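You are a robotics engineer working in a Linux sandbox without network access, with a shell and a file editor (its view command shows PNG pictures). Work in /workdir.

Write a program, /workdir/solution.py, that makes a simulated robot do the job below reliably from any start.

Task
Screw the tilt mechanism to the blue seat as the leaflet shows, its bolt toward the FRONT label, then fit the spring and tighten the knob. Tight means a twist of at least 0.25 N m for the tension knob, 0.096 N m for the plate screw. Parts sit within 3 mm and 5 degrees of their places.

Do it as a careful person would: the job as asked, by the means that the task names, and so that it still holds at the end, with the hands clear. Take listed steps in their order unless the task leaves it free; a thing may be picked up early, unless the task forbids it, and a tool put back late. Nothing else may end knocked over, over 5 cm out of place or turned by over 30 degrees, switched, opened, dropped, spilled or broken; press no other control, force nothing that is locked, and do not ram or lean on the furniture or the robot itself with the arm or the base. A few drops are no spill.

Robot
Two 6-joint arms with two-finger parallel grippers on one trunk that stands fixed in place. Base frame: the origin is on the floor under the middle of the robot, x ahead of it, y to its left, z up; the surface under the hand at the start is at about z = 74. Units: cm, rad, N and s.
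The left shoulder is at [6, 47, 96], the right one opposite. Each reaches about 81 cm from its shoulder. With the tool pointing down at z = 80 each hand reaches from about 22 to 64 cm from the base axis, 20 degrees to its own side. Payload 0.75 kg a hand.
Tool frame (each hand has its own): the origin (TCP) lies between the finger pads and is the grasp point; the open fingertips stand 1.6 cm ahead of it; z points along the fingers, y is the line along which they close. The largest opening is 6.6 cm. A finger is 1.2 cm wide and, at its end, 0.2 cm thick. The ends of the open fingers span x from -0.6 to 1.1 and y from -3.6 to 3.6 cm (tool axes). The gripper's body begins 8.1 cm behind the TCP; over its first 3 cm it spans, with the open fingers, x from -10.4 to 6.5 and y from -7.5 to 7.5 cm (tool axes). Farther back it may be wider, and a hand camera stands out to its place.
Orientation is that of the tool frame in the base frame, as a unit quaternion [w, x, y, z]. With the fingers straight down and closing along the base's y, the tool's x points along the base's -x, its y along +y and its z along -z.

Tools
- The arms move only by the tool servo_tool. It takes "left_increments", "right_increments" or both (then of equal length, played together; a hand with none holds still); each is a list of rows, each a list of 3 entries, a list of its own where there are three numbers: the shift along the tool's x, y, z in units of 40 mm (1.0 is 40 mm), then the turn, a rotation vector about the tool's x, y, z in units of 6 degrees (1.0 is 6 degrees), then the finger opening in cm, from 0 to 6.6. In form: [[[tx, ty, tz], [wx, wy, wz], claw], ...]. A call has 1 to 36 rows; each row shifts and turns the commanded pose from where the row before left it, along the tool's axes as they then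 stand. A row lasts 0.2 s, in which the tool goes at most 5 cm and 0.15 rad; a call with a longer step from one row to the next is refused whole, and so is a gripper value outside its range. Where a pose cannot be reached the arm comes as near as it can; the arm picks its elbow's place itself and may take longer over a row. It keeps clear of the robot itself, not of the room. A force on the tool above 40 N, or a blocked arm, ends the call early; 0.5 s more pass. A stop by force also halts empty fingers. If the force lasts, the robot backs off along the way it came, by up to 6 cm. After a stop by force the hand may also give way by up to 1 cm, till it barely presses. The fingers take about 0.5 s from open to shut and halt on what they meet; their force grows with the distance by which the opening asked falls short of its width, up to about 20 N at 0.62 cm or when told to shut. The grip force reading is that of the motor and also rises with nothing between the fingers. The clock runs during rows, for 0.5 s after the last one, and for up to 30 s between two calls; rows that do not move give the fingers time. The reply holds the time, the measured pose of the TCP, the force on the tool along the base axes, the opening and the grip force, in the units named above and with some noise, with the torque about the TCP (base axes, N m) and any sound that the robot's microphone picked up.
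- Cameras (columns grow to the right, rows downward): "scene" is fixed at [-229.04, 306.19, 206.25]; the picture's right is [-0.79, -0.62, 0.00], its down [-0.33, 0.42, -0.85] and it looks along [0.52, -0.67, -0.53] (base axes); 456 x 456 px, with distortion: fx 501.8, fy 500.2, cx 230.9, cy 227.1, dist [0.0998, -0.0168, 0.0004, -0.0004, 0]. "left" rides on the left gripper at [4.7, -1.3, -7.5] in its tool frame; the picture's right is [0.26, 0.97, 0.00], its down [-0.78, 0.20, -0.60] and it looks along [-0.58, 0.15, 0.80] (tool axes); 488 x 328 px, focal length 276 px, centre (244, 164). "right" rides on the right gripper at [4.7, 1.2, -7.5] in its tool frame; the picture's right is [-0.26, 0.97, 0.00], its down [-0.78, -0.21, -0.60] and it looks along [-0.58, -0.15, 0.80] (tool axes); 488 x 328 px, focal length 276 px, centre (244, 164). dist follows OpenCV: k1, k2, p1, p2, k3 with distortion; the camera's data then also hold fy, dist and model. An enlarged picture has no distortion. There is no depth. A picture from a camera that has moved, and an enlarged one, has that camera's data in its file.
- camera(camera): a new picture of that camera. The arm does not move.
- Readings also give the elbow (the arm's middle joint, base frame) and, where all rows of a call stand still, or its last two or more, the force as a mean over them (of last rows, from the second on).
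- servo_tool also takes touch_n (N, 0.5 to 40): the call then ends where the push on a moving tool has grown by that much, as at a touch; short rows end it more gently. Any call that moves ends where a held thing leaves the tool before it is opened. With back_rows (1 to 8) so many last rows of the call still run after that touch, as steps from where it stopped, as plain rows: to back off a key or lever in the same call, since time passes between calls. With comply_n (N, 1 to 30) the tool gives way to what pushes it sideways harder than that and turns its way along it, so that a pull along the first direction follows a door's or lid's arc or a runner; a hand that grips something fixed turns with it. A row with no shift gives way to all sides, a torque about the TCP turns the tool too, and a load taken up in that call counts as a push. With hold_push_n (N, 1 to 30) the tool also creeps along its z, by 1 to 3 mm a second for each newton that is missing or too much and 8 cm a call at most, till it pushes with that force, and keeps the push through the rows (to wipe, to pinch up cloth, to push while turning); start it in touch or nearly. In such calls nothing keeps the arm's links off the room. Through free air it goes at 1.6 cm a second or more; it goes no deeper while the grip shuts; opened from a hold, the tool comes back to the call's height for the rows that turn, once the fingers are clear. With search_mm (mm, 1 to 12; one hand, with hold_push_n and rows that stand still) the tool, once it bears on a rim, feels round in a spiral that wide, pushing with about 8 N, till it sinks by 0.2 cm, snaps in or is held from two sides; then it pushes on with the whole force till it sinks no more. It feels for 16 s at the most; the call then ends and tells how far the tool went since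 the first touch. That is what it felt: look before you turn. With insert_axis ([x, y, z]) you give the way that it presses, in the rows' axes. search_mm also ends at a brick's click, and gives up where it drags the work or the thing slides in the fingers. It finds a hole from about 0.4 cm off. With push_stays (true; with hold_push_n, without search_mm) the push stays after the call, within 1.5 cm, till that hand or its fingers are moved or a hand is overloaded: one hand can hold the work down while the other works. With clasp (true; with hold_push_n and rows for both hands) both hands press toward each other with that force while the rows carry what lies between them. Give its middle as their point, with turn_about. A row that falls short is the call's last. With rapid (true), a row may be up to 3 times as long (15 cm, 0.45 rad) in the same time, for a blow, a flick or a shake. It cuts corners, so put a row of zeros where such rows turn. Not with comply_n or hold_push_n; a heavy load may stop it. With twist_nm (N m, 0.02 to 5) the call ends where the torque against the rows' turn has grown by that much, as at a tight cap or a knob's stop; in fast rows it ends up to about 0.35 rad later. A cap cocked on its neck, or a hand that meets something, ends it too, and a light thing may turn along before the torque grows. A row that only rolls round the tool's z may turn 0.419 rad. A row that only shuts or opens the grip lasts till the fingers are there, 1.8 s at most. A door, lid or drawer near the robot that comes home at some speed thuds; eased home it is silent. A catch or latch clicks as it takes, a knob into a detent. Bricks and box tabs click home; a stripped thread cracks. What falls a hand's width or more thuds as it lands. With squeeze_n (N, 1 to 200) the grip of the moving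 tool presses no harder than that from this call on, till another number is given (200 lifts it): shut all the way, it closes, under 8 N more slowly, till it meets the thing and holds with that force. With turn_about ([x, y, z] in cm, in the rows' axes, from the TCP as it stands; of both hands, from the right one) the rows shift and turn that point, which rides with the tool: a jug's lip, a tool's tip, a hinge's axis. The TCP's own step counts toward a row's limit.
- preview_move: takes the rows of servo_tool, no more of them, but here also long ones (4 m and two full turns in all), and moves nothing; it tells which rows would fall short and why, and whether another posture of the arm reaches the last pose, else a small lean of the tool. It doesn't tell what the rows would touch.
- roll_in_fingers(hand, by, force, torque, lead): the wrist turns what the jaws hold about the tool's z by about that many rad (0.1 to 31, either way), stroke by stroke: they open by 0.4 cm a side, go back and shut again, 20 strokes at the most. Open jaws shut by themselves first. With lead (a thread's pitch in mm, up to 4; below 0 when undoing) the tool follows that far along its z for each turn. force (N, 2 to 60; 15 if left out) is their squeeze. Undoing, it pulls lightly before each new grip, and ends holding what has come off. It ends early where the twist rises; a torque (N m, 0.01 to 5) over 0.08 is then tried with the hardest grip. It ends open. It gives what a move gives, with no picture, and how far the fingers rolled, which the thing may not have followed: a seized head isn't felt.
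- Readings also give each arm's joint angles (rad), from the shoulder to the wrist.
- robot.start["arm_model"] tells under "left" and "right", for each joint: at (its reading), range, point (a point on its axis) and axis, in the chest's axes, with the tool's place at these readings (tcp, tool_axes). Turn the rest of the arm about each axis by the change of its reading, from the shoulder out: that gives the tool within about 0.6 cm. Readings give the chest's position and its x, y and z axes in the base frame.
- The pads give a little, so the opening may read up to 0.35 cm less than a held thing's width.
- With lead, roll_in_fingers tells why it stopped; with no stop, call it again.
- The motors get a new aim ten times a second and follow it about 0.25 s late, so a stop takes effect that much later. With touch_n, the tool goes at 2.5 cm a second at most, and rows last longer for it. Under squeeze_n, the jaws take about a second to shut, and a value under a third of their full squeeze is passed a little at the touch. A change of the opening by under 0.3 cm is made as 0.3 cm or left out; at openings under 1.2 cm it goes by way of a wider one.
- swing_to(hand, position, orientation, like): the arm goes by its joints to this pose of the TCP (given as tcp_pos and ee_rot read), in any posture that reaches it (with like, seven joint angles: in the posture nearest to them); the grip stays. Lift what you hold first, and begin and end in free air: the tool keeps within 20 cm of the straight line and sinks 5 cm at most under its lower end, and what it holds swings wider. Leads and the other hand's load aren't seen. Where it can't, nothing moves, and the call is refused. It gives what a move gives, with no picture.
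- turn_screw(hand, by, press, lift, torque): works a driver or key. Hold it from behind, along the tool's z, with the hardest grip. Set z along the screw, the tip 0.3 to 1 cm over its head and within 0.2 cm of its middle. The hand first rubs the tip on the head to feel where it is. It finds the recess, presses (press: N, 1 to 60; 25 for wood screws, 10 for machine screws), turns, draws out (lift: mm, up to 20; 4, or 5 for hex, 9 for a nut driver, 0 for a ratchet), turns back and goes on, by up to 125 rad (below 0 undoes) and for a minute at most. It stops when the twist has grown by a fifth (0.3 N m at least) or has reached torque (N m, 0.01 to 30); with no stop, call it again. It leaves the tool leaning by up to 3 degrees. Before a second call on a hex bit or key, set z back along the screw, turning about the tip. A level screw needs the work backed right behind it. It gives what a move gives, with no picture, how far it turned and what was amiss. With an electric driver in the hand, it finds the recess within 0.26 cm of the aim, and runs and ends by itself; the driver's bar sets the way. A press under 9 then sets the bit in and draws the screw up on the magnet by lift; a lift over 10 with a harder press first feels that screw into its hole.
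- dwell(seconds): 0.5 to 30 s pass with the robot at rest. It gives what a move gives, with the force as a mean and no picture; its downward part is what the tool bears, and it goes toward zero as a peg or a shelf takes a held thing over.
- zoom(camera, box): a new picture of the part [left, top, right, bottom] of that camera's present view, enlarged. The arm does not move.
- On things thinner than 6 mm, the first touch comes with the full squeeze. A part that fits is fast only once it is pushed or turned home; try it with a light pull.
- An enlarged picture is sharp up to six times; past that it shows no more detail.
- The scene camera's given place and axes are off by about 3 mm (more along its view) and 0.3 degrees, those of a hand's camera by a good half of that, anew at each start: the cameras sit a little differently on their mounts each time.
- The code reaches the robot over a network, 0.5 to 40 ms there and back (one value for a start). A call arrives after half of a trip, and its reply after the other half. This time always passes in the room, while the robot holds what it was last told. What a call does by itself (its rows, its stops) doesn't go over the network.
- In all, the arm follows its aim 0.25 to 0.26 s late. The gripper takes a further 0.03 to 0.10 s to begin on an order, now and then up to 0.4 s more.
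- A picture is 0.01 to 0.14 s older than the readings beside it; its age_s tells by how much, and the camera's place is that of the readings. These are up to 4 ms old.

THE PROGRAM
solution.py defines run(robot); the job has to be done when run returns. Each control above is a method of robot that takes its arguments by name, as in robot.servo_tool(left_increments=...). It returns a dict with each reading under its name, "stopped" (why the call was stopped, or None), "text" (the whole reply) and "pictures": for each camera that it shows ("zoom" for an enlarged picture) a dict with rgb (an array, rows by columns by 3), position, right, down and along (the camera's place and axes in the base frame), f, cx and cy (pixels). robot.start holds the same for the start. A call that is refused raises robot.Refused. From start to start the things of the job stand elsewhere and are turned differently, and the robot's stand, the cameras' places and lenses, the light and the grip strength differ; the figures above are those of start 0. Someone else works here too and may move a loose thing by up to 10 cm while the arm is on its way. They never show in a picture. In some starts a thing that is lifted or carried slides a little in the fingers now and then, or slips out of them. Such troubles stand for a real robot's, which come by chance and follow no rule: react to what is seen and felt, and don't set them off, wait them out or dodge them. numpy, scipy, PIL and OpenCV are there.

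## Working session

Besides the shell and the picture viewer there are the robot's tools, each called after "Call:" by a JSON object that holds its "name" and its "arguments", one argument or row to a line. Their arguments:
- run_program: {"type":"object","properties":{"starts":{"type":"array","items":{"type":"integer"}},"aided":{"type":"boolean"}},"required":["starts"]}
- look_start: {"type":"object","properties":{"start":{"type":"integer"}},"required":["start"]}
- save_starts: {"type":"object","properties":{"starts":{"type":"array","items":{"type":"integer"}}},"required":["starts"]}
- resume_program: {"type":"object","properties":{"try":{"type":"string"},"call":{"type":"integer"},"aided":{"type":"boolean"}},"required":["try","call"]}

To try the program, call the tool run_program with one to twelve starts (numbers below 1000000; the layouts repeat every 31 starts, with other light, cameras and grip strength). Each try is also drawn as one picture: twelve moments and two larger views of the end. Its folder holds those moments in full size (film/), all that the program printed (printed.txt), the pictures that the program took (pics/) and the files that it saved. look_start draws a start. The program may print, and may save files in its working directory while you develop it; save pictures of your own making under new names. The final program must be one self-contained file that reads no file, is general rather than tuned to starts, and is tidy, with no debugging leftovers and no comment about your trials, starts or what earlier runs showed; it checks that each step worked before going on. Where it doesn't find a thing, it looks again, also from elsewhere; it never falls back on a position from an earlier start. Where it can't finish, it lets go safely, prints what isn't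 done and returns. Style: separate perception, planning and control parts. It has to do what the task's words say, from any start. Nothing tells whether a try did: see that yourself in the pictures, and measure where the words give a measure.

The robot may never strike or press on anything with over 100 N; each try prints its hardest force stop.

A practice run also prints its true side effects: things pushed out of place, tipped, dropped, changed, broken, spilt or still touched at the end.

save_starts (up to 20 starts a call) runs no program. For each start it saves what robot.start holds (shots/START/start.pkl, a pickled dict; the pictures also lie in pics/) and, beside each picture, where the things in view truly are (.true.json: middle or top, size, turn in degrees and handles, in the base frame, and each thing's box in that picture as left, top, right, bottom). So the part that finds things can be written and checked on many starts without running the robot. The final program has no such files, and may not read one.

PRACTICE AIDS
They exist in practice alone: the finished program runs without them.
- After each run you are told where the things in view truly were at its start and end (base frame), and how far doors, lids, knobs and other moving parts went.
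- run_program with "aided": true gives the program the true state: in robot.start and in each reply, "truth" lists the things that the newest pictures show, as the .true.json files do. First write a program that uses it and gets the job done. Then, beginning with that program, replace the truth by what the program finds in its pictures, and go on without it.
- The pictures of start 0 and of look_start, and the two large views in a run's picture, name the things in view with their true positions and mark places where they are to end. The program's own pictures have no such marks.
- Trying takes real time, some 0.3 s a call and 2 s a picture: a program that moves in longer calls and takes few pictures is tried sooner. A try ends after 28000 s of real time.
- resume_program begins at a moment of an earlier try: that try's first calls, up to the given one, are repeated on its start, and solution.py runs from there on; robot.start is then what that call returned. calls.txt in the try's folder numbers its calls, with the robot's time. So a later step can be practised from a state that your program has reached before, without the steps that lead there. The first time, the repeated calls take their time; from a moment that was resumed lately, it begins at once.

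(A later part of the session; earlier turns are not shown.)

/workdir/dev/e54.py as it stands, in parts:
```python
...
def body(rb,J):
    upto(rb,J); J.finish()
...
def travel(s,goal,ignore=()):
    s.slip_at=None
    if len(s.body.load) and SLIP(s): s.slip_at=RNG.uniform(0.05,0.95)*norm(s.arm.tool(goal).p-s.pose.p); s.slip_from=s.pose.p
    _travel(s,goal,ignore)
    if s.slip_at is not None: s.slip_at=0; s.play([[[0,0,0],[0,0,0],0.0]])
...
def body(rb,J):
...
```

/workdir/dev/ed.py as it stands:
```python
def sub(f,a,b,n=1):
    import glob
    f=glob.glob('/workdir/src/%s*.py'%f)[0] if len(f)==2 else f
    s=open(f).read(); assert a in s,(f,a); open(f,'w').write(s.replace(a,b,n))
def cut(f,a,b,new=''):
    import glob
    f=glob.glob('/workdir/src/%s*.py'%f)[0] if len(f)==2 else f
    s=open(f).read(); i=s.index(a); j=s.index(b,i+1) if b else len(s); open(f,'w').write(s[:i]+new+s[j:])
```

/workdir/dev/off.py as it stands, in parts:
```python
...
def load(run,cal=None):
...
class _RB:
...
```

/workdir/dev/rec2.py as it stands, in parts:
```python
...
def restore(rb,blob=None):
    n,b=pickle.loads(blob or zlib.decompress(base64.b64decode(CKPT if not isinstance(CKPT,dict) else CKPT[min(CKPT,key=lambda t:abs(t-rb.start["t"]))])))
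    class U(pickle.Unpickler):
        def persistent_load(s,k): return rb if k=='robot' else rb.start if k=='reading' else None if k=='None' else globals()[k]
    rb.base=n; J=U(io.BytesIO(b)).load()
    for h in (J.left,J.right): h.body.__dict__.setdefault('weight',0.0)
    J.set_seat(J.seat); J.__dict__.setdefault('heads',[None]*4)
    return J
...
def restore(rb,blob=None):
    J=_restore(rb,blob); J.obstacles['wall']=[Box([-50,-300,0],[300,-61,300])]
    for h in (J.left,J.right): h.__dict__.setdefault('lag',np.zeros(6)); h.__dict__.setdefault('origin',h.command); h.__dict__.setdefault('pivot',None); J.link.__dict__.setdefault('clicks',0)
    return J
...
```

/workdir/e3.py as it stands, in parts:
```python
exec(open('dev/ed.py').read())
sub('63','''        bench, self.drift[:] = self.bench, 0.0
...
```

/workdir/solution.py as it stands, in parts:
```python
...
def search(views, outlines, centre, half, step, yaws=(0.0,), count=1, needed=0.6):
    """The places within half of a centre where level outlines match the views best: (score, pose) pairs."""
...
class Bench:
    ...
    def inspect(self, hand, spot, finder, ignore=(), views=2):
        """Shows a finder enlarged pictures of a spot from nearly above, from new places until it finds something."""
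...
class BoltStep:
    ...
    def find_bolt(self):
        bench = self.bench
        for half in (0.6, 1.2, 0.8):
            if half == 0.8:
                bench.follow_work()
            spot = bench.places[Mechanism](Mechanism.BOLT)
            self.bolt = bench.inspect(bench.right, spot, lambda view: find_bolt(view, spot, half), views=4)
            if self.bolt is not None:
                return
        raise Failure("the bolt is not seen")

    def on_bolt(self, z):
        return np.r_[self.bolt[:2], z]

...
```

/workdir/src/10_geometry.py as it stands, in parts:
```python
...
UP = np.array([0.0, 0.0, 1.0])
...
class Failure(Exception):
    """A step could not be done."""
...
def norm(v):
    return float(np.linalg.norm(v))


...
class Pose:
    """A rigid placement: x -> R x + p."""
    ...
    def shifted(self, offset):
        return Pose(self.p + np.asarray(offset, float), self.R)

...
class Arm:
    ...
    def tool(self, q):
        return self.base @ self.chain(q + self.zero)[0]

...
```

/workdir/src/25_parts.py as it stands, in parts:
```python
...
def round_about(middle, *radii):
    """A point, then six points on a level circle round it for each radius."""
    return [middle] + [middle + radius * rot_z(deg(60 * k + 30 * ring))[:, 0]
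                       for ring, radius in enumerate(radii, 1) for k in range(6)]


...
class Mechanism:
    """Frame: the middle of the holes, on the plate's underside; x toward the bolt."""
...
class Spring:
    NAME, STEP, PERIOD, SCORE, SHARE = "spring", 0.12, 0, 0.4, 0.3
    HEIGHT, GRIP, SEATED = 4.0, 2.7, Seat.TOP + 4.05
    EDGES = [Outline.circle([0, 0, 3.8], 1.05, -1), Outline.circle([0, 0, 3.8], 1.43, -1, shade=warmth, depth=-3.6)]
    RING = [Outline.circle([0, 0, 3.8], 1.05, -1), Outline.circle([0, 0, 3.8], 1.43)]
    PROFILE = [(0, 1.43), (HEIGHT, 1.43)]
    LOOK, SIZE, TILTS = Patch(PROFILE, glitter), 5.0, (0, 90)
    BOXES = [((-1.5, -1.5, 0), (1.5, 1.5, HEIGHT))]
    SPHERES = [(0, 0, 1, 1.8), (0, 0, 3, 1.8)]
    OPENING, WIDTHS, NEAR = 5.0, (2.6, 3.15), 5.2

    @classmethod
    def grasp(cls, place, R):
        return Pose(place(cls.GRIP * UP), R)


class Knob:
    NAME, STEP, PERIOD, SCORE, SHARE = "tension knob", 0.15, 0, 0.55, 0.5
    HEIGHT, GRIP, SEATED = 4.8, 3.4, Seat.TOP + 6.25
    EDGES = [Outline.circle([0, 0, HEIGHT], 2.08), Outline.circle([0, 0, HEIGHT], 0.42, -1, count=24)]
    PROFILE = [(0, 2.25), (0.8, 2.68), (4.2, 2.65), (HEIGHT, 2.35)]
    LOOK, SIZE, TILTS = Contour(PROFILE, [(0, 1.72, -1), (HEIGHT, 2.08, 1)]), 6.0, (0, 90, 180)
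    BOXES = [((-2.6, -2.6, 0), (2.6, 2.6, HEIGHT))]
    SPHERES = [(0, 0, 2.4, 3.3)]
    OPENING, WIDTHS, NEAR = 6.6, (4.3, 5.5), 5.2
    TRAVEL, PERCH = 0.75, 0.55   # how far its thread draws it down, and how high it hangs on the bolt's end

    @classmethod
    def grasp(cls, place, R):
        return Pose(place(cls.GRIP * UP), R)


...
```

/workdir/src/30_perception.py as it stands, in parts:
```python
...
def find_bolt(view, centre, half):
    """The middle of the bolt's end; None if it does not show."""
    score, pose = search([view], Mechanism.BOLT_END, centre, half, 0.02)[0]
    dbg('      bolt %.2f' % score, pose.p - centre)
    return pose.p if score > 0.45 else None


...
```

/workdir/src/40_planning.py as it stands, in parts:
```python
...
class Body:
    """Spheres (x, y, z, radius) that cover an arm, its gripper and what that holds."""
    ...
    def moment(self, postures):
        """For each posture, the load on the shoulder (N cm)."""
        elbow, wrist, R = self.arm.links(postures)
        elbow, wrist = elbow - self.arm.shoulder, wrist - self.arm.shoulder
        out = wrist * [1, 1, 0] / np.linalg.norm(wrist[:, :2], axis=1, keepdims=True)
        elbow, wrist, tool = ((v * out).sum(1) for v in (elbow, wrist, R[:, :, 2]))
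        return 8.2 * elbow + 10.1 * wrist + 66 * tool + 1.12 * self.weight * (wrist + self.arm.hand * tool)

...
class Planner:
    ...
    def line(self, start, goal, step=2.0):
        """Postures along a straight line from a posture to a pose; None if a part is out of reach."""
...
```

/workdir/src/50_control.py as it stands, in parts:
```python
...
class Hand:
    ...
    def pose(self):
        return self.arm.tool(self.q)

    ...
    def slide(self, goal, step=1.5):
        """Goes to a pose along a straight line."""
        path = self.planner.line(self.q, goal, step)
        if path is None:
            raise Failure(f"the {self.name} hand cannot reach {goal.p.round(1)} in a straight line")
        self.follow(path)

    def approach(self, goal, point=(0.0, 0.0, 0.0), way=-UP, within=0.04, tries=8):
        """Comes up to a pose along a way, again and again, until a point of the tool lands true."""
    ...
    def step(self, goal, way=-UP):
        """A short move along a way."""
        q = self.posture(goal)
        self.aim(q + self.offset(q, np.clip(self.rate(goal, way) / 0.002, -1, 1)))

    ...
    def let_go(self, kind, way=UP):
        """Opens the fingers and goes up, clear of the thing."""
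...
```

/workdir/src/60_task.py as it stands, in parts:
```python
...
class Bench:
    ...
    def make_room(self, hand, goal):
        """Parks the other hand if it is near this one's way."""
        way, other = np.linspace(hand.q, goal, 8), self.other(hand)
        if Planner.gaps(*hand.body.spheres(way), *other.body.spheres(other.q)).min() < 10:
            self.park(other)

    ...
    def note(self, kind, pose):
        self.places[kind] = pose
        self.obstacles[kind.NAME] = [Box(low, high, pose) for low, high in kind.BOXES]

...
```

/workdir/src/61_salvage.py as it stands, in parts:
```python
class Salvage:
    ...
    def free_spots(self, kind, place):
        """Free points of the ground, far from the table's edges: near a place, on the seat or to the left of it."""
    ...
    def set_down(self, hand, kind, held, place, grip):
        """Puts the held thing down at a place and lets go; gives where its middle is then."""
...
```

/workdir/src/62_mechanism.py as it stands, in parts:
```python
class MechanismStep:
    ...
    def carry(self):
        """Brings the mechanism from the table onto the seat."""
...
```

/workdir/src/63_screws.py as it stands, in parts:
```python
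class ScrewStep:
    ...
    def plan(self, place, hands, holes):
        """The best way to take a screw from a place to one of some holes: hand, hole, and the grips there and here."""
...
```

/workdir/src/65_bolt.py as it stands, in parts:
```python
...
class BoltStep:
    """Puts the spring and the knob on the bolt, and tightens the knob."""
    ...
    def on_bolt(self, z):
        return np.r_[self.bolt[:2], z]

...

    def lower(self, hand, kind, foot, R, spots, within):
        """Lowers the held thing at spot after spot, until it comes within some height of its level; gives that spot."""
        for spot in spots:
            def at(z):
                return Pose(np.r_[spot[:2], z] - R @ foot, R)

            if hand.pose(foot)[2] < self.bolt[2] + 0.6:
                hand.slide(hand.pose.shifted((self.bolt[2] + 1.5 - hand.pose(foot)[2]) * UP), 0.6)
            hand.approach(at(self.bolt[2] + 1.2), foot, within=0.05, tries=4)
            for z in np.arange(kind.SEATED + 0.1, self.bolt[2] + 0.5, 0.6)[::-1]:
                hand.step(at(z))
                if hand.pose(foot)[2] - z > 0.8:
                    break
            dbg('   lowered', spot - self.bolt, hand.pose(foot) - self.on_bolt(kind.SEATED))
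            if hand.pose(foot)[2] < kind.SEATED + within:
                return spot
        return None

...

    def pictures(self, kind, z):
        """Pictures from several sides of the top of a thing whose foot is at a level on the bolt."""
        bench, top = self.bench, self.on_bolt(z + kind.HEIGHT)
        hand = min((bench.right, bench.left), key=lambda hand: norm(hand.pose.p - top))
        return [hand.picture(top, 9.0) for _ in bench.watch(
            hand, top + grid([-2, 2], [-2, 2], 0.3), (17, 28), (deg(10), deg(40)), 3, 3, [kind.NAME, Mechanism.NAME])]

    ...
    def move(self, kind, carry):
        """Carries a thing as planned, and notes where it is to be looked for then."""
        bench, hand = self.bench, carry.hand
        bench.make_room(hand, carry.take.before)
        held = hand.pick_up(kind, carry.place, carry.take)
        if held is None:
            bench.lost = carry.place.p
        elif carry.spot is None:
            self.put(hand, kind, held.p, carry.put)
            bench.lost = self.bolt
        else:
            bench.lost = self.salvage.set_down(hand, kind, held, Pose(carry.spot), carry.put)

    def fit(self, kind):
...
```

```bash
cd /workdir && paste a1.txt a2.txt; sed -n 178,300p runs/112_start188/o.txt | grep "press\|out \|drive\|hover" | cut -c1-70 | head -70; sed -n '/^class DriverStep/,$p' src/64_driver.py | sed -n '/def drive/,$p'
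```

```text
[53.225 -4.489 89.56 ] [52.784  0.952 79.8  ]	[53.225 -4.489 89.56 ] [52.784  0.952 79.8  ]
[-8.7 -0.6] 52 direct 1	[-8.7 -0.6] 52 layout 3
[ 2.8 -5.3] 18 layout 3	[ 5.3 -1.8] 152 layout 5
[7.7 1.3] 14 FAIL 0 5	[ 2.8 -5.3] 18 layout 7
[ 7.4 -1.8] 15 layout 8	[7.7 1.3] 14 layout 9
[ 1.2 -7. ] 150 layout 10	[ 7.4 -1.8] 15 layout 12
[6.4 1.6] 165 FAIL 0 12	[ 1.2 -7. ] 150 layout 15
[6.7 2.8] 127 FAIL 0 14	[6.4 1.6] 165 FAIL 0 17
[-4.4 -2.9] 122 layout 16	[6.7 2.8] 127 FAIL 0 19
[-6.5 -0.4] 91 layout 19	[-6.5 -0.4] 91 layout 22
[ 5.4 -6.4] 170 layout 22	[ 5.4 -6.4] 170 layout 24
[-1.6 -8. ] 101 direct 22	[-1.6 -8. ] 101 layout 27
[ 4.8 -3.8] 32 layout 25	[ 4.8 -3.8] 32 layout 29
[7.3 1.1] 151 FAIL 0 27	[7.3 1.1] 151 layout 31
[ 3.9 -7.5] 58 direct 27	[ 3.9 -7.5] 58 direct 32
[5.6 4.4] 137 FAIL 0 29	[-1.1 -7.2] 155 layout 34
[-1.1 -7.2] 155 layout 32	[ 4.8 -5.3] 112 layout 37
[ 4.8 -5.3] 112 layout 34	[-6.4  3.5] 164 direct 37
[ 5.2 -0.1] 92 FAIL 0 36	[-7.  -4.2] 81 direct 38
[4.7 2.3] 95 FAIL 0 38	[ 7.7 -1.4] 105 layout 40
[-6.4  3.5] 164 direct 38	[ 0.4 -7. ] 150 layout 42
[-7.  -4.2] 81 direct 39	
[ 7.7 -1.4] 105 layout 41	
[ 0.4 -7. ] 150 layout 44	
[-2.4 -6. ] 28 direct 45	
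#708 drive right 1 (np.float64(0.0), array([ 0.869,  0.304,  1.976, -2
#719 hover [ 0.011 -0.035  0.372]
#722     press [ 0.169 -0.158  0.081] 0
#724     press [-0.09   0.034 -0.054] 0
#726     press [-0.039 -0.021 -0.194] 0
#728     press [-0.092  0.114 -0.277] 0
#730     press [ 0.299 -0.334 -0.439] 0
#732     press [-0.061  0.039 -0.64 ] 0
#734     press [-0.212  0.28  -0.637] 0
#736     press [-0.179  0.25  -0.638] 0
#738     press [-0.149  0.226 -0.641] 0
#740     press [-0.131  0.216 -0.652] 0
#742     press [-0.107  0.196 -0.647] 0
#746     out 3 [ 0.323 -0.215  0.527] 0.04086996704920409
#756 hover [-0.039 -0.014  0.328]
#759     press [-0.142 -0.205 -0.657] 0
#761     press [ 0.026 -0.094 -0.7  ] 0
#763     press [-0.039 -0.074 -0.98 ] 0
#765     press [-0.046 -0.017 -0.981] 1
#769     out 3 [ 0.074 -0.086  0.652] 0.042508129601181444
#771 drive right 2 (np.float64(0.0), array([ 0.752,  0.644,  1.365, -1
#782 hover [ 0.01  -0.031  0.368]
#785     press [-0.144 -0.105 -0.3  ] 0
#787     press [ 0.069  0.003 -0.341] 0
#789     press [-0.082 -0.076 -0.485] 0
#791     press [-0.016 -0.066 -0.714] 0
#793     press [-0.16  -0.1   -0.862] 0
#795     press [-0.046 -0.054 -1.016] 1
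#799     out 3 [-0.057  0.272  0.807] 0.04190114743517204
#821 held out [32.564  0.631 86.351] [ 0.007 -0.039  0.999] [ 0.708  0
#834 drive left 0 (np.float64(0.0), array([0.603, 0.007, 2.224, 2.644,
#841 hover [0.011 0.03  0.349]
#844     press [ 0.015  0.031 -0.345] 0
#846     press [ 0.042 -0.028 -0.418] 0
#848     press [ 0.03  -0.029 -0.476] 0
#850     press [ 0.041 -0.026 -0.579] 0
#852     press [ 0.012  0.014 -0.674] 0
#854     press [-0.004  0.016 -0.837] 0
#856     press [ 0.     0.039 -0.962] 0
#858     press [ 0.014 -0.011 -1.024] 1
#862     out 3 [ 0.169 -0.13   0.809] 0.05288977681618068
#864 drive left 3 (np.float64(0.0), array([0.398, 0.363, 1.705, 2.096,
#877 hover [ 0.038 -0.013  0.303]
#880     press [-0.175 -0.142 -0.339] 0
#882     press [-0.342 -0.255 -0.711] 0
#884     press [-0.524 -0.701 -0.727] 0
#886     press [-0.556 -0.778 -0.774] 0
#888     press [-0.155 -0.361 -0.842] 0
#890     press [ 0.323  0.183 -0.845] 0
#892     press [ 0.496  0.369 -0.838] 0
#894     press [ 0.566  0.422 -0.819] 0
#896     press [ 0.58   0.426 -0.819] 0
#900     out 3 [ 0.122 -0.076  0.865] 0.04053139391720173
#910 hover [-0.035  0.015  0.346]
#913     press [ 0.017 -0.032 -0.273] 0
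#915     press [ 0.02  -0.032 -0.29 ] 0
#917     press [ 0.009 -0.033 -0.387] 0
#919     press [ 0.034 -0.053 -0.507] 0
#921     press [ 0.046 -0.07  -0.671] 0
#923     press [ 0.036 -0.045 -0.815] 0
#925     press [ 0.038 -0.039 -0.977] 0
#927     press [ 0.041 -0.054 -0.968] 1
#931     out 3 [ 0.124 -0.091  0.938] 0.046911929399313546
#942 held out [32.812  0.19  86.514] [-0.001 -0.004  1.   ] [0.789 0.2
#990 driver (array([ 0.005,  0.14 , -0.   ]), -0.2149404716881369)
    def drive(self, k):
        """Drives a screw home, feeling round about if the bit does not take it; tells if it did."""
        bench, hand = self.bench, self.hand
        plan = self.stand(hand, self.grip, bench.heads[k])
        dbg('drive', hand.name, k, plan and (plan[0], plan[2], hand.body.overloaded(plan[2])))
        if plan is None:
            raise Failure("a screw is out of the driver's reach")
        bench.make_room(hand, plan[2])
        hand.travel(plan[2])
        for radius, angle in [(0.0, 0), (0.0, 0)] + [(0.13, a) for a in range(0, 360, 72)]:
            head = find_head(self.look(), Screw.ON_PLATE, bench.heads[k], 0.5, 0.45)
            head = bench.heads[k] if head is None else head
            place = Pose(head + radius * rot_z(deg(angle))[:, 0], rot_z(self.pose.yaw))
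            self.hover(place, 0.35)
            dbg('hover', self.pose.p - place.p)
            sunk, clicked = self.press(place)
            if sunk > self.EMPTY or (clicked and sunk > 0.3):
                return sunk < self.EMPTY
        return False

    def plan_meeting(self, meeting):
        """The postures in which one hand holds the driver out, and the other is about to come to a pose on it."""
        holder, seat, options = self.hand, self.bench.seat.p, []
        heading = holder.arm.side * math.pi / 2 - math.atan2(self.grip.R[1, 2], self.grip.R[0, 2])
        for back, turn in itertools.product((11, 15, 19), (0, -15, 15)):
            place = Pose([seat[0] - back, 0.0, Seat.TOP + 7], rot_z(heading + deg(turn)))
            for holds, comes in itertools.product(*(
                    hand.planner.stands(pose, pose.R[:, 2], 7.0, ["other arm"], 2.0)
                    for hand, pose in ((holder, place @ self.grip), (self.bench.other(holder), place @ meeting)))):
                cost = holder.planner.distance(holds[1], holder.q) / 150 + abs(place.p[0] - 33) / 20
                options.append((cost + holds[0] + comes[0], holds[1], comes[2]))
        if not options:
            raise Failure("no place is found where both hands reach the driver")
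        return min(options, key=lambda option: option[0])[1:]

    def hold_out(self, meeting):
        """Holds the driver out to the free hand; gives that hand's posture before it comes to a pose on the driver."""
        out, before = self.plan_meeting(meeting)
        self.bench.park(self.bench.other(self.hand))
        self.hand.travel(out)
        self.look()
        dbg('held out', self.pose.p, self.pose.R[:, 2], out, before, meeting.p)
        return before

    @property
    def far_face(self):
        """The number of the driver's face that points away from the hand."""
        return (round(math.atan2(self.grip.R[1, 2], self.grip.R[0, 2]) / (math.pi / 2)) + 2) % 4

    def hand_over(self):
        giver, taker = self.hand, self.bench.other(self.hand)
        for _ in range(3):
            self.look()
            grip = Driver.grip(self.grip.p[2] + (self.APART if self.grip.p[2] < 16.3 else -self.APART), self.far_face)
            before = self.hold_out(grip)
            if self.grasp(taker, self.pose, grip, before):
                self.note_hold(taker, self.pose)
                taker.relax()
                giver.withdraw()
                return self.bench.park(giver)
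        raise Failure("the driver could not be handed over")

    def set_way(self):
        """Pushes the green end of the way bar in with the free hand's shut fingers."""
        if self.far_face != 3:
            self.hand_over()
        pusher, tip = self.bench.other(self.hand), np.array([0.0, 0.0, 1.6])
        meeting = Pose(Driver.BAR[0] + [0, 2.0, 0], Driver.grip(0.0, 3).R) @ Pose(-tip)
        before = self.hold_out(meeting)
        goal, way = self.pose @ meeting, -self.pose.R[:, 1]
        pusher.grip(0.0)
        pusher.travel(before)
        pusher.slide(goal.shifted(-1.0 * way))
        pusher.approach(goal, tip, way, tries=4)
        pusher.shove(tip, way, 1.1, 3.0)
        pusher.withdraw()
        self.bench.park(pusher)
        self.reversed = False

    def put_back(self):
        """Stands the driver in its hole again, and looks whether it has stayed there."""
        bench = self.bench
        if self.hand is not bench.right:
            self.hand_over()
        hand = self.hand
        for _ in range(6):
            home = bench.places[ToolBlock] @ self.home
            mouth = np.r_[home.p[:2], ToolBlock.TOP]
            plan = self.stand(hand, self.grip, mouth + 1.0 * UP, home.yaw + np.radians([0, 7, -7, 14, -14]))
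            if plan is None:
                raise Failure("the driver's hole is out of reach")
            bench.make_room(hand, plan[2])
            hand.travel(plan[2])
            self.look()
            mouth = find_mouth(hand.picture(mouth, 5.0), mouth, 1.5)
            if mouth is None:
                bench.find(bench.left, ToolBlock, [bench.places[ToolBlock].p], 12)
                continue
            place = Pose(mouth, rot_z(self.pose.yaw))
            self.hover(place, 0.5)
            self.look()
            goal = place @ self.grip
            if norm((self.pose.p - mouth)[:2]) < 0.2 and hand.advance(goal.shifted(-0.9 * UP), hand.pivot) < 0.4:
                hand.slide(goal.shifted((home.p[2] - mouth[2]) * UP), 0.8)
                dbg('back', self.pose.p - home.p, self.pose.yaw - home.yaw)
                self.hand, bench.lost = None, home.p
                hand.withdraw()
                return self.stands()
            hand.rise(0.5, 1.5, 3.0)
        raise Failure("the electric screwdriver could not be put back")

    def drive_all(self):
        """Drives the screws, first those of the hand that has the driver. Gives one that did not go home, else None."""
        for hand in (self.hand, self.bench.other(self.hand)):
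            for k in self.share(hand, [k for k in range(4) if not self.driven[k]]):
                if self.hand is not hand:
                    self.hand_over()
                self.driven[k] = self.drive(k)
                if not self.driven[k]:
                    return k
        return None

    def stands_proud(self, k):
        """Whether a screw's head is seen to stand above the plate."""
        spot = np.r_[self.bench.heads[k][:2], Screw.SEATED]
        hand = self.bench.nearer(spot)
        self.bench.park(self.bench.other(hand))
        views = [hand.picture(spot, 3.5) for _ in self.bench.watch(
            hand, spot + grid([-1, 1], [-1, 1], 0.3), (15, 28), (deg(12), deg(40)), 3, 3)]
        level = find_head_level(views, spot) if len(views) > 1 else None
        return level is not None and level > Screw.SEATED + 0.35

    def run(self):
        bench, self.hand, loose = self.bench, None, None
        for _ in range(5):
            try:
                self.take()
                if self.reversed:
                    self.set_way()
                loose = self.drive_all()
                if self.put_back():
                    break
            except Dropped:
                bench.after_drop()
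                self.hand = None
                dbg('TROUBLE', bench.lost)
            except Failure:
                if self.hand is not None:
                    self.put_back()
                raise
        else:
            raise Failure("the electric screwdriver does not stay in the hand or in its hole")
        if loose is not None:
            bench.lost, bench.heads[loose] = bench.heads[loose], None
            raise Failure("a screw could not be driven home")
        for k in (*self.share(bench.right, range(4)), *self.share(bench.left, range(4))):
            self.driven[k] = not self.stands_proud(k)
        if not all(self.driven):
            raise Failure("a screw stands proud of the plate")

    def share(self, hand, screws):
        """Of some screws, those for a hand: all if the right one reaches them, else those nearer to its shoulder."""
        bench = self.bench
        far = {arm: [norm((head - arm.arm.shoulder)[:2]) for head in bench.heads] for arm in (bench.left, bench.right)}
        by_right = [max(far[bench.right]) < self.REACH or a < b for a, b in zip(far[bench.right], far[bench.left])]
        return sorted((k for k in screws if by_right[k] == (hand is bench.right)), key=far[hand].__getitem__)
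```

```bash
cd /workdir && cat src/70_main.py; for f in runs/11[01]_start*/o.txt; do grep -h "lowered" $f | cut -c6-70 | sed 's/ *lowered//' | head -3 | tr '\n' '|'; echo; done | cut -c1-200; grep -n "def line" -A16 src/40_planning.py; grep -n "def after_drop" -A16 src/60_task.py;  grep -n "def travel" -A42 src/50_control.py
```

```text
def attempt(bench, name, *actions):
    """Does a step's actions; after trouble it lets go and begins anew, twice at the most. Tells if they got done."""
    for _ in range(3):
        try:
            for action in actions:
                action()
            print("Done:", name)
            return True
        except Exception as trouble:   # whatever it is, the hands must end empty and clear
            print(f"Trouble ({name}): {trouble}")
            dbg(traceback.format_exc())
            bench.stand_down()
    return False


def run(robot):
    bench = Bench(robot)
    bolt = BoltStep(bench)
    steps = [("find the seat", bench.calibrate),
             ("put the mechanism on the seat", MechanismStep(bench).run),
             ("find the small parts and the tools", bench.survey_tools),
             ("screw the mechanism down", ScrewStep(bench).run, DriverStep(bench).run),
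             ("fit the spring", lambda: bolt.fit(Spring)),
             ("put the knob on", lambda: bolt.fit(Knob)),
             ("tighten the knob", bolt.tighten)]
    while steps and attempt(bench, *steps[0]):
        steps.pop(0)
    bench.finish()
    if steps:
        print("Not done:", "; ".join(name for name, *_ in steps))

 [0. 0. 0.] [-0.011  0.028  0.073]| [0.431 0.342 0.   ] [0.461 0.537 0.8  ]| [0. 0. 0.] [ 0.012 -0.077  0.044]|
 [0. 0. 0.] [ 0.036 -0.001  0.266]| [0.497 0.235 0.   ] [0.761 0.5   1.634]|
 [0. 0. 0.] [ 0.007 -0.032  0.131]| [0. 0. 0.] [0.11  0.068 0.827]| [ 0.156 -0.09   0.   ] [0.113 0.065 0.747]|
 [0. 0. 0.] [-0.037 -0.008  0.313]| [0. 0. 0.] [0.05  0.09  0.776]| [ 0.156 -0.09   0.   ] [ 0.011 -0.049  0.029]|

 [0. 0. 0.] [-0.021  0.018  0.101]| [0. 0. 0.] [ 0.089 -0.013  0.779]| [ 0.156 -0.09   0.   ] [0.215 0.042 0.912]|

 [0. 0. 0.] [-0.012  0.032  0.065]| [-0.489 -0.252  0.   ] [-0.127  0.074  1.732]| [0. 0. 0.] [-0.084  0.039  0.085]|
 [0. 0. 0.] [-0.036 -0.06   0.083]| [0.488 0.253 0.   ] [0.616 0.349 0.904]| [0. 0. 0.] [0.286 0.449 4.251]|
 [0. 0. 0.] [-0.044  0.088  0.36 ]| [0.085 0.543 0.   ] [0.368 0.74  0.878]|
 [0. 0. 0.] [0.007 0.017 0.046]| [-0.52  -0.179  0.   ] [-0.248 -0.057  1.76 ]| [0. 0. 0.] [0.169 0.17  1.524]|

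137:    def line(self, start, goal, step=2.0):
138-        """Postures along a straight line from a posture to a pose; None if a part is out of reach."""
139-        begin = self.arm.tool(start)
140-        count = max(1, math.ceil(max(norm(goal.p - begin.p), 20 * norm(log_rot(goal.R @ begin.R.T))) / step))
141-        path = [start]
142-        for i in range(1, count + 1):
143-            q = self.arm.solve(begin.toward(goal, i / count), path[-1], 0.02)
144-            if q is None or np.abs(q - path[-1]).max() > 0.7:
145-                return None
146-            path.append(q)
147-        return path
148-
149-    def vantages(self, target, distance, slant, count, ignore=(), margin=3.0):
150-        """Random free postures whose camera looks at a target from a range of distances and of slants."""
151-        found = []
152-        for _ in range(60 * count):
153-            turns = self.random.uniform([-math.pi, slant[0], -math.pi], [math.pi, slant[1], math.pi])
35:    def after_drop(self):
36-        """Notes where a hand has lost its load, and takes that hand up."""
37-        hand = max((self.left, self.right), key=lambda hand: len(hand.body.load))
38-        self.lost = hand.pose.p
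39-        hand.release(hand.gap)
40-        hand.rise(1.0, 4.0)
41-
42-    def ground(self, point):
43-        """The point below or above another on which a small thing would come to lie."""
44-        level = TABLE
45-        boxes = [box for name in ("seat", ScrewBlock.NAME, ToolBlock.NAME) for box in self.obstacles.get(name, [])[:1]]
46-        for box in boxes + self.obstacles.get(Mechanism.NAME, [])[1:2]:
47-            if box.distance(np.r_[point[:2], box.centre[2]]) < 0:
48-                level = max(level, box.centre[2] + box.half[2])
49-        if Mechanism.NAME in self.obstacles:
50-            rim = self.places[Mechanism](Mechanism.RIM.points)
51-            if cv2.pointPolygonTest(np.float32(rim[:, :2]), (float(point[0]), float(point[1])), False) > 0:
191:    def travel(self, goal, ignore=()):
192-        """Goes to a posture by a planned path."""
193-        self.bias *= 0.5
194-        for _ in range(4):
195-            path, steady = self.route(goal, ignore)
196-            if steady:
197-                for a, b in zip(path, path[1:]):
198-                    self.follow(self.planner.leg(a, b, steady))
199-            if steady or self.swing(path):
200-                return
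201-        raise NoPath(f"the {self.name} shoulder does not lift its load")
202-
203-    def visit(self, goal):
204-        """Tries to travel to a posture that is not essential; after a bump the arm goes back. Tells if it got there."""
205-        try:
206-            self.travel(goal)
207-        except NoPath:
208-            return False
209-        except Bumped:
210-            self.move(self.origin)
211-            return False
212-        return True
213-
214-    def posture(self, pose, swivel=False):
215-        """The posture for a pose close by. An overloaded shoulder stays if the held thing may pivot instead."""
216-        if self.pivot is not None and self.body.overloaded(self.q)[0] and pose.p[2] > self.pose.p[2] - 2:
217-            return self.arm.without_shoulder(self.q, pose, self.pivot, swivel)
218-        q = self.arm.solve(pose, self.q, 0.0)
219-        if q is None or np.abs(q - self.q).max() > 1.0:
220-            raise Failure(f"the {self.name} hand cannot reach {pose.p.round(1)} from where it is")
221-        return q
222-
223-    def rate(self, goal, way):
224-        """How the joints turn for each cm that the tool comes along a way up to a pose."""
225-        return (self.posture(goal) - self.posture(goal.shifted(-0.1 * way))) / 0.1
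226-
227-    def slide(self, goal, step=1.5):
228-        """Goes to a pose along a straight line."""
229-        path = self.planner.line(self.q, goal, step)
230-        if path is None:
231-            raise Failure(f"the {self.name} hand cannot reach {goal.p.round(1)} in a straight line")
232-        self.follow(path)
233-
```

```bash
cd /workdir && grep -n "def stand_down" -A28 src/60_task.py; grep -n "def round_about" -A6 src/*.py; cat dev/e54.py | tail -32; grep -n "def strain" -A8 src/40_planning.py; grep -n "def route" -A28 src/50_control.py
```

```text
55:    def stand_down(self):
56-        """Lowers what the hands still hold onto whatever is below, lets go, and takes both hands clear."""
57-        for hand in (self.left, self.right):
58-            if len(hand.body.load):
59-                centres, radii = hand.pose(hand.body.load[:, :3]), hand.body.load[:, 3]
60-                height = min(centre[2] - radius - self.ground(centre)[2] for centre, radius in zip(centres, radii))
61-                with contextlib.suppress(Failure):
62-                    hand.slide(hand.pose.shifted(-max(height, 0.0) * UP), 0.8)
63-                self.lost = hand.pose.p
64-            with contextlib.suppress(Failure):
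65-                if hand.opening < Hand.OPEN:
66-                    hand.withdraw()
67-        for hand in (self.left, self.right, self.left):
68-            with contextlib.suppress(Failure):
69-                self.park(hand)
70-
71-    def finish(self):
72-        """Ends with the hands empty, and back where they began."""
73-        self.stand_down()
74-        for hand, q in self.starts.items():
75-            with contextlib.suppress(Failure):
76-                hand.visit(q)
77-
78-    def park(self, hand):
79-        """Takes an empty hand out of the other one's way."""
80-        q = hand.arm.solve(Pose(hand.arm.shoulder + [26, -hand.arm.side * 2, 16], DOWN), np.zeros(6))
81-        if hand.planner.distance(q, hand.q) > 2:
82-            hand.travel(q)
83-
src/25_parts.py:8:def round_about(middle, *radii):
src/25_parts.py-9-    """A point, then six points on a level circle round it for each radius."""
src/25_parts.py-10-    return [middle] + [middle + radius * rot_z(deg(60 * k + 30 * ring))[:, 0]
src/25_parts.py-11-                       for ring, radius in enumerate(radii, 1) for k in range(6)]
src/25_parts.py-12-
src/25_parts.py-13-
src/25_parts.py-14-def grid(xs, ys, z=0.0):
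    s.slip_at=None
    if len(s.body.load) and SLIP(s): s.slip_at=RNG.uniform(0.05,0.95)*norm(s.arm.tool(goal).p-s.pose.p); s.slip_from=s.pose.p
    _travel(s,goal,ignore)
    if s.slip_at is not None: s.slip_at=0; s.play([[[0,0,0],[0,0,0],0.0]])
def play(s,rows,**o):
    if getattr(s,'slip_at',None) is None: return _play(s,rows,**o)
    P=s.pose
    for n,r in enumerate(rows):
        P=P@Pose(np.array(r[0])*4,exp_rot(np.array(r[1])*deg(6)))
        if norm(P.p-s.slip_from)>=s.slip_at:
            s.slip_at=None; g=max(s.gap+0.35,1.25); z=[[0,0,0],[0,0,0],g]
            _play(s,rows[:n]+[[r[0],r[1],g] for r in (rows[n:]+[z]*3)[:3]]+[z]*2); s.command=s.q; s.grip(0.0); s.rest(1.0)
            print('SLIPPED at',s.pose.p.round(1),s.gap,[(t['name'][:12],t['centre'],t.get('tilt')) for t in truth(s.link.reading,'') if norm((t['centre']-s.pose.p)[:2])<12 and 'seat' not in t['name'] and 'mech' not in t['name']])
            raise Dropped('emulated')
    return _play(s,rows,**o)
Hand.travel,Hand.play=travel,play
def body(rb,J):
    import builtins
    H=int(abs(rb.start['left_tcp_pos'][0]*100+rb.start['right_tcp_pos'][1]*100+rb.start['right_force'][0]*10)+0.5)
    mode=H%2; builtins.print('mode',mode); print('MODE',mode); R=np.random.default_rng(H); N={'knob':0,'find':0}
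    bput,sfind=BoltStep.put,Salvage.find
    def bput2(s,hand,kind,foot,grip):
        if kind is Knob and mode and not N['knob']:
            N['knob']=1; s.bench.make_room(hand,grip.before); hand.travel(grip.before)
            s.lower(hand,kind,foot,grip.pose.R,[s.bolt+0.55*rot_z(R.uniform(0,6.3))[:,0]],1.3); print('EMU perch'); return hand.let_go(kind)
        return bput(s,hand,kind,foot,grip)
    def find2(s,*a,**k):
        if N['find']: raise Failure('no second long search in this trial')
        try: return sfind(s,*a,**k)
        except Failure: N['find']=1; raise
    BoltStep.put,Salvage.find=bput2,find2
    upto(rb,J); J.finish()
124:    def strain(self, q):
125-        """How awkward a posture is: stretched, near a joint's end, with the wrist nearly straight, or shunned."""
126-        room = np.minimum(q - Arm.LOW, Arm.HIGH - q)
127-        return (np.sum(np.maximum(0.3 - room, 0)) * 6 + max(0.35 - abs(q[4]), 0) * 8
128-                + max(0.65 - q[2], 0) * 5 + max(q[2] - 2.3, 0) * 2 + np.sum(self.distance(self.shunned, q) < 12))
129-
130-    def shun(self, q):
131-        """Notes a posture in which something went wrong, so that later plans prefer others."""
132-        self.shunned = np.vstack([self.shunned, q])
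168:    def route(self, goal, ignore):
169-        """A free path to a posture, and if it keeps the hand's tilt: it should with a load, must with a heavy one."""
170-        steady, heavy = len(self.body.load) > 0, self.body.weight > 5
171-        path = self.planner.route(self.q, goal, steady, ignore, 2000 if heavy else 120 if steady else 500)
172-        if path is None and steady and not heavy:
173-            steady, path = False, self.planner.route(self.q, goal, False, ignore, 3000)
174-        if path is None:
175-            raise NoPath(f"no free path for the {self.name} hand")
176-        dbg('travel', steady, [self.arm.tool(q).p.round() for q in path]) if len(self.body.load) else 0
177-        return path, steady
178-
179-    def swing(self, path):
180-        """Goes along a path by straight joint moves; tells if the shoulder kept up."""
181-        for a, b in zip(path, path[1:]):
182-            for q in self.planner.strides(a, b):
183-                self.move(q)
184-                if self.q[1] > q[1] + 0.035:
185-                    dbg('SHOULDER', self.q, q, self.body.moment(self.q))
186-                    self.body.weaken(self.q)
187-                    self.relax()
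188-                    return False
189-        return True
190-
191-    def travel(self, goal, ignore=()):
192-        """Goes to a posture by a planned path."""
193-        self.bias *= 0.5
194-        for _ in range(4):
195-            path, steady = self.route(goal, ignore)
196-            if steady:
```

```bash
cd /workdir && cat > e1.py <<'E'
exec(open('dev/ed.py').read())
cut('65','    def lower(self','    def pictures(self','''    def lower(self, hand, kind, foot, R, spots, within, start=1.2):
        """Lowers the held thing from a height over the bolt's end, at spot after spot, until it comes straight down to
        within some height of its level; gives that spot."""
        top = self.bolt[2] + start
        for spot in spots:
            def at(z):
                return Pose(np.r_[spot[:2], z] - R @ foot, R)

            if hand.pose(foot)[2] < top - 0.6:
                hand.slide(hand.pose.shifted((top + 0.3 - hand.pose(foot)[2]) * UP), 0.6)
            hand.approach(at(top), foot, within=0.05, tries=4)
            for z in np.arange(kind.SEATED + 0.1, top - 0.7, 0.6)[::-1]:
                hand.step(at(z))
                if hand.pose(foot)[2] - z > 0.8:
                    break
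            dbg('   lowered', spot - self.bolt, hand.pose(foot) - self.on_bolt(kind.SEATED), start)
            if hand.pose(foot)[2] < kind.SEATED + within and norm((hand.pose(foot) - spot)[:2]) < 0.7:
                return spot
        return None

    def put(self, hand, kind, foot, grip):
        """Puts the held thing over the bolt, feeling round about if it stops on the bolt's end; tells if it went on.

        The hand comes in as high as it can, for the thing may have slid down in the fingers.
        """
        path = hand.planner.line(grip.before, hand.arm.tool(grip.before).shifted(2.0 * UP))
        high = path is not None and path[-1][2] > 0.35 and hand.body.moment(path[-1])[0] < Body.EASY + 60
        before, start = (path[-1], 3.0) if high else (grip.before, 1.2)
        self.bench.make_room(hand, before)
        hand.travel(before)
        spot = self.lower(hand, kind, foot, grip.pose.R, round_about(self.bolt, 0.6), kind.SLACK, start)
        if spot is None:
            hand.slide(hand.arm.tool(before), 0.8)
            return False
        if kind is Knob and hand.pose(foot)[2] > kind.SEATED + Knob.PERCH:
            self.lower(hand, kind, foot, grip.pose.R, round_about(spot, 0.18)[::-1], Knob.PERCH)
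        hand.let_go(kind)
        return True

    def set_aside(self, hand, kind, held, style):
        """Stands the held thing on a free spot, to be taken anew from there; gives where it is then."""
        for spot in self.salvage.free_spots(kind, Pose(self.on_bolt(kind.SEATED))):
            grips = hand.planner.grips(kind, Pose(spot), 7.5, styles=[style])
            if grips and self.plan(kind, Pose(spot)):
                return self.salvage.set_down(hand, kind, held, Pose(spot), min(grips, key=lambda grip: grip.cost))
        raise Failure(f"the {kind.NAME} does not go over the bolt")

''')
sub('65','''        elif carry.spot is None:
            self.put(hand, kind, held.p, carry.put)
            bench.lost = self.bolt
        else:
            bench.lost = self.salvage.set_down(hand, kind, held, Pose(carry.spot), carry.put)
''','''        elif carry.spot is not None:
            bench.lost = self.salvage.set_down(hand, kind, held, Pose(carry.spot), carry.put)
        elif self.put(hand, kind, held.p, carry.put):
            bench.lost = self.bolt
        else:
            bench.lost = self.set_aside(hand, kind, held, carry.put.style)
            self.find_bolt()
''')
sub('25','''    OPENING, WIDTHS, NEAR = 5.0, (2.6, 3.15), 5.2
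''','''    OPENING, WIDTHS, NEAR = 5.0, (2.6, 3.15), 5.2
    SLACK = 2.8   # how far above its level it may stop, and yet be over the bolt
''')
sub('25','''    OPENING, WIDTHS, NEAR = 6.6, (4.3, 5.5), 5.2
''','''    OPENING, WIDTHS, NEAR = 6.6, (4.3, 5.5), 5.2
    SLACK = 1.3
''')
E
python e1.py; grep -n "def find_bolt" -A12 src/30_perception.py; grep -n "def inspect" -A16 src/60_task.py;  grep -n "def follow_work" -A22 src/60_task.py
cat > t105.py <<'E'
exec(open('dev/off.py').read())
import sys,time
dbg=lambda *a: None
for run in sys.argv[1:]:
    J=restore(_RB(pickle.load(open('shots/0/start.pkl','rb'))),open(run+'/driver.ck','rb').read())
    B=BoltStep(J); B.bolt=J.places[Mechanism](Mechanism.BOLT); out=[]
    for kind in (Spring,Knob):
        c=B.plan(kind,J.places[kind]) 
        if c is None: out.append('relay'); continue
        hand,grip=c.hand,c.put
        path = hand.planner.line(grip.before, hand.arm.tool(grip.before).shifted(2.0 * UP))
        got=[]
        B.salvage.set_down=lambda h,k,held,pl,g: pl.p.round()
        try: sa=B.set_aside(hand,kind,None,grip.style)
        except Failure: sa='none'
        out.append((hand.name,grip.style,round(grip.before[2],2),path and round(path[-1][2],2),path and round(hand.body.moment(path[-1])[0]),round(hand.body.moment(grip.before)[0]),str(sa)))
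        J.note(Spring,Pose(B.on_bolt(Spring.SEATED)))
    print(run[5:],int(run.split('start')[1])%31,B.bolt[:2].round(),*out,flush=True)
E
timeout 250 python t105.py $(ls -d runs/11[0-2]_start* | while read d; do [ -f $d/driver.ck ] && echo $d; done) 2>&1 | sed 's/np.float64//g' | cut -c1-210
```

```text
88:def find_bolt(view, centre, half):
89-    """The middle of the bolt's end; None if it does not show."""
90-    score, pose = search([view], Mechanism.BOLT_END, centre, half, 0.02)[0]
91-    dbg('      bolt %.2f' % score, pose.p - centre)
92-    return pose.p if score > 0.45 else None
93-
94-
95-def find_spring_on_bolt(views, spot):
96-    """The foot of the spring if it stands round the bolt at a spot, else None."""
97-    score, pose = search(views, Spring.RING, spot, 0.9, 0.06)[0] if views else (0.0, None)
98-    dbg('      ring %.2f' % score)
99-    return pose.p if score > 0.55 else None
100-
138:    def inspect(self, hand, spot, finder, ignore=(), views=2):
139-        """Shows a finder enlarged pictures of a spot from nearly above, from new places until it finds something."""
140-        points, looked = spot + grid([-1, 1], [-1, 1], 0.3), 0
141-        for distance, slant in (((14, 24), 25), ((18, 32), 35), ((20, 40), 50)):
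142-            for _ in self.watch(hand, points, distance, (0, deg(slant)), views, views - looked, ignore):
143-                found, looked = finder(hand.picture(spot, 3.5)), looked + 1
144-                if found is not None:
145-                    return found
146-            if looked == views:
147-                return None
148-        if not looked:
149-            raise Failure(f"the {hand.name} hand gets no view of {spot.round(1)}")
150-        return None
151-
152-    def survey_tools(self):
153-        """Finds the things that lie to the right of the seat."""
154-        centre = np.array([self.seat.p[0] + 1, -29.0, TABLE])
190:    def follow_work(self):
191-        """Looks for the mechanism on the seat anew. Tells if it has shifted; so have the seat and the screws then."""
192-        old = self.places[Mechanism]
193-        self.park(self.right)
194-        self.find(self.left, Mechanism, [old.p], 10)
195-        self.park(self.left)
196-        dbg('FOLLOW', self.places[Mechanism].p - old.p, self.places[Mechanism].yaw - old.yaw)
197-        if apart(old, self.places[Mechanism]) < 0.35:
198-            self.note(Mechanism, old)
199-            return False
200-        shift = self.places[Mechanism] @ old.inverse()
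201-        self.set_seat(shift @ self.seat)
202-        self.heads[:] = [None if head is None else shift(head) for head in self.heads]
203-        return True
204-
205-    # ---- the seat, and the arms' errors
206-
207-    def set_seat(self, pose):
208-        self.seat = pose
209-        self.obstacles["seat"] = [Box(low, high, pose, Seat.CORNER) for low, high in Seat.BOXES]
210-        self.obstacles["leaflet"] = [Box([pose.p[0] + behind, pose.p[1] - 38, TABLE], [300, pose.p[1] + 38, top])
211-                                     for behind, top in ((20, 79), (23, 86), (26, 102))]
212-
111_start157 2 [52. 11.] relay ('right', (52, 0), (0.69), (0.63), 863, 864, 'none')
111_start158 3 [56. -1.] ('right', (38, 0), (0.82), (0.76), 817, 818, '[45.  5. 80.]') ('right', (38, 0), (0.8), (0.74), 817, 817, '[45.  5. 80.]')
111_start159 4 [46. -4.] ('right', (15, 0), (0.99), (0.93), 745, 745, '[34.  1. 80.]') ('right', (15, 0), (0.97), (0.91), 744, 745, '[34.  1. 80.]')
111_start160 5 [46. -1.] ('right', (15, 0), (0.66), (0.55), 803, 801, '[35.  5. 80.]') ('right', (15, 0), (0.62), (0.51), 805, 801, '[35.  5. 80.]')
111_start162 7 [51. -0.] ('right', (27, 0), (0.81), (0.74), 798, 798, '[39.  6. 80.]') ('right', (27, 0), (0.79), (0.71), 798, 798, '[39.  6. 80.]')
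111_start164 9 [49. -1.] ('right', (27, 0), (0.97), (0.92), 770, 771, '[38.  5. 80.]') ('right', (27, 0), (0.95), (0.9), 770, 770, '[38.  5. 80.]')
111_start174 19 [59. -1.] ('right', (38, 0), (0.64), (0.56), 847, 846, '[47.  3. 80.]') ('right', (38, 0), (0.61), (0.52), 848, 846, '[47.  3. 80.]')
111_start180 25 [57. -5.] ('right', (27, 0), (0.61), (0.5), 830, 828, '[46.  0. 80.]') ('right', (27, 0), (0.57), (0.45), 831, 828, '[46.  0. 80.]')
111_start184 29 [58.  4.] ('right', (48, 0), (0.7), (0.63), 856, 856, '[47. 10. 80.]') ('right', (48, 0), (0.68), (0.61), 856, 856, '[47. 10. 80.]')
112_start188 2 [52. 11.] relay ('right', (52, 0), (0.69), (0.63), 863, 864, 'none')
112_start189 3 [56. -1.] ('right', (38, 0), (0.82), (0.76), 817, 818, '[45.  5. 80.]') ('right', (38, 0), (0.8), (0.74), 817, 818, '[45.  5. 80.]')
112_start191 5 [46. -1.] ('right', (15, 0), (0.67), (0.57), 801, 799, '[35.  5. 80.]') ('right', (15, 0), (0.64), (0.53), 802, 799, '[35.  5. 80.]')
112_start194 8 [41. -7.] ('right', (0, 0), (0.93), (0.87), 733, 733, '[30. -1. 80.]') ('right', (0, 0), (0.91), (0.84), 733, 733, '[30. -1. 80.]')
112_start196 10 [53. -6.] ('right', (27, 0), (1.0), (0.94), 762, 763, '[42. -0. 80.]') ('right', (27, 0), (0.98), (0.92), 761, 762, '[42. -0. 80.]')
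112_start199 13 [53. -4.] ('right', (27, 0), (0.92), (0.86), 781, 782, '[41.  0. 80.]') ('right', (27, 0), (0.9), (0.84), 781, 781, '[41.  0. 80.]')
112_start203 17 [51. -1.] ('right', (27, 0), (0.83), (0.77), 794, 794, '[39.  3. 80.]') ('right', (27, 0), (0.81), (0.74), 794, 794, '[39.  3. 80.]')
112_start205 19 [59. -1.] ('right', (38, 0), (0.66), (0.57), 845, 844, '[47.  3. 80.]') ('right', (38, 0), (0.63), (0.54), 845, 844, '[47.  3. 80.]')
112_start209 23 [49. -2.] ('right', (15, 0), (0.61), (0.5), 812, 809, '[37.  3. 80.]') ('right', (15, 0), (0.58), (0.44), 814, 810, '[37.  3. 80.]')
112_start211 25 [57. -5.] ('right', (27, 0), (0.6), (0.49), 831, 828, '[46.  0. 80.]') ('right', (27, 0), (0.57), (0.44), 832, 829, '[46.  0. 80.]')
112_start215 29 [58.  1.] ('right', (43, 0), (0.68), (0.61), 850, 850, '[47.  6. 80.]') ('right', (43, 0), (0.65), (0.58), 850, 850, '[47.  6. 80.]')
112_start218 1 [61.  1.] ('right', (48, 0), (0.58), (0.5), 873, 873, '[50.  7. 80.]') ('right', (52, 0), (0.72), (0.66), 859, 860, '[50.  7. 80.]')
```

```bash
cd /workdir && cat > e1.py <<'E'
exec(open('dev/ed.py').read())
sub('65','''        high = path is not None and path[-1][2] > 0.35 and hand.body.moment(path[-1])[0] < Body.EASY + 60
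        before, start = (path[-1], 3.0) if high else (grip.before, 1.2)
''','''        before, start = (path[-1], 3.0) if path is not None and path[-1][2] > 0.35 else (grip.before, 1.2)
''')
sub('65','''            self.bolt = bench.inspect(bench.right, spot, lambda view: find_bolt(view, spot, half), views=4)
            if self.bolt is not None:
                return
        raise Failure("the bolt is not seen")
''','''            bolt = bench.inspect(bench.right, spot, lambda view: find_bolt(view, spot, half), views=4)
            if bolt is not None:
                self.bolt = bolt
                return
        if self.bolt is None:
            raise Failure("the bolt is not seen")
''')
sub('65','''                return self.salvage.set_down(hand, kind, held, Pose(spot), min(grips, key=lambda grip: grip.cost))
''','''                middle = self.salvage.set_down(hand, kind, held, Pose(spot), min(grips, key=lambda grip: grip.cost))
                self.bench.note(kind, Pose(spot))
                return middle
''')
E
python e1.py; cat final.sh; ./final.sh; wc -l solution.py; awk 'length>120' solution.py | wc -l; grep -n "dbg\|traceback" solution.py | head; python -m pyflakes solution.py 2>&1 | head; sed -n 1,40p solution.py
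```

```text
#!/bin/bash
cd /workdir; cat src/[1-7]*.py | grep -v '^ *dbg(\|# dbg$' > solution.py; python -m pyflakes solution.py 2>/dev/null; python -c "import ast;ast.parse(open('solution.py').read())"; wc -l solution.py
3248 solution.py
3248 solution.py
0
python3.13: No module named pyflakes
import contextlib
import itertools
import math
from collections import namedtuple

import cv2
import numpy as np
from scipy.optimize import least_squares, nnls
from scipy.spatial import ConvexHull
from scipy.spatial.transform import Rotation

# ======================================================================================
# Geometry and arm kinematics (cm, rad)
# ======================================================================================

UP = np.array([0.0, 0.0, 1.0])
DOWN = np.diag([-1.0, 1.0, -1.0])
deg = math.radians


class Failure(Exception):
    """A step could not be done."""


def rot_x(a):
    c, s = math.cos(a), math.sin(a)
    return np.array([[1.0, 0, 0], [0, c, -s], [0, s, c]])


def rot_y(a):
    c, s = math.cos(a), math.sin(a)
    return np.array([[c, 0, s], [0, 1.0, 0], [-s, 0, c]])


def rot_z(a):
    c, s = math.cos(a), math.sin(a)
    return np.array([[c, -s, 0], [s, c, 0], [0, 0, 1.0]])


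def exp_rot(v):
```

```bash
cd /workdir && cat > lint.py <<'E'
import ast,builtins,re,symtable,collections
src=open('solution.py').read(); tree=ast.parse(src)
top=symtable.symtable(src,'s','exec'); G={s.get_name() for s in top.get_symbols() if s.is_assigned() or s.is_imported() or s.is_namespace()}
def walk(t):
    for s in t.get_symbols():
        if s.is_global() and s.is_referenced() and s.get_name() not in G and not hasattr(builtins,s.get_name()): print('undefined',t.get_name(),s.get_name())
        if t.get_type()=='function' and s.is_local() and s.is_assigned() and not s.is_referenced() and s.get_name()!='_' and not any(s.get_name() in c.get_identifiers() for c in t.get_children()): print('unused local',t.get_name(),s.get_name())
        if t.get_type()=='function' and s.is_parameter() and not s.is_referenced() and s.get_name() not in('self','cls','.0') and not any(s.get_name() in c.get_identifiers() for c in t.get_children()): print('unused param',t.get_name(),s.get_name())
    for c in t.get_children(): walk(c)
walk(top)
words=collections.Counter(re.findall(r'[A-Za-z_]\w*',src))
for n in ast.walk(tree):
    if isinstance(n,(ast.FunctionDef,ast.ClassDef)) and words[n.name]<2 and not n.name.startswith('__'): print('unused def',n.name)
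for w,c in words.items():
    if c==1 and w.isupper() and len(w)>2: print('once',w)
for g in G:
    if words[g]<2: print('unused global',g)
for i,l in enumerate(src.split('\n'),1):
    if re.search(r'\b(trial|start \d|earlier run|debug|TODO|emul)',l,re.I): print(i,l)
E
python lint.py; cp solution.py final_0915.py
```

```text
unused param polygon z
unused param fit_outlines free
unused param search half
unused local search z
unused local search shade
unused param silhouette pose
unused param search_shape half
unused local search_shape lift
unused local search_shape rim
unused param grid xs
unused param grid z
unused local grid y
unused local holds_driver spots
unused param spot_fallen view
unused param spot_fallen centre
unused param spot_fallen half
unused param fit_fallen centres
unused local label_side spots
unused local misses holes
unused param telling points
unused param boxes ignore
unused local _arch top
unused param grips kind
unused param grips back
unused param grips head_on
unused param grips ignore
unused local reaches lean
unused param stroke ignore
unused param watch distance
unused param watch slant
unused param levels point
unused local free_spots away
unused local free_spots boxes
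unused local free_spots safe
unused param put_aside grip
unused local genexpr hand
unused local plan_retrieval cost
unused local stand heading
once ZYZ
once RETR_EXTERNAL
once CHAIN_APPROX_SIMPLE
once INTER_NEAREST
once MORPH_ELLIPSE
once BORDER_CONSTANT
once INTER_LINEAR
```

```bash
cd /workdir && cat >> lint.py <<'E'
print('--- ast')
for f in ast.walk(tree):
    if isinstance(f,ast.FunctionDef):
        loads={n.id for n in ast.walk(f) if isinstance(n,ast.Name) and isinstance(n.ctx,ast.Load)}
        stores={n.id for n in ast.walk(f) if isinstance(n,ast.Name) and isinstance(n.ctx,ast.Store)}|{a.arg for a in f.args.args}
        for n in stores-loads-{'_','self','cls'}: print(f.name,n)
attrs=collections.Counter(n.attr for n in ast.walk(tree) if isinstance(n,ast.Attribute) and isinstance(n.ctx,ast.Load))
for n in ast.walk(tree):
    if isinstance(n,ast.Attribute) and isinstance(n.ctx,ast.Store) and not attrs[n.attr]: print('attr never read',n.attr,n.lineno)
E
python lint.py | sed -n '/--- ast/,$p'
```

```text
--- ast
```

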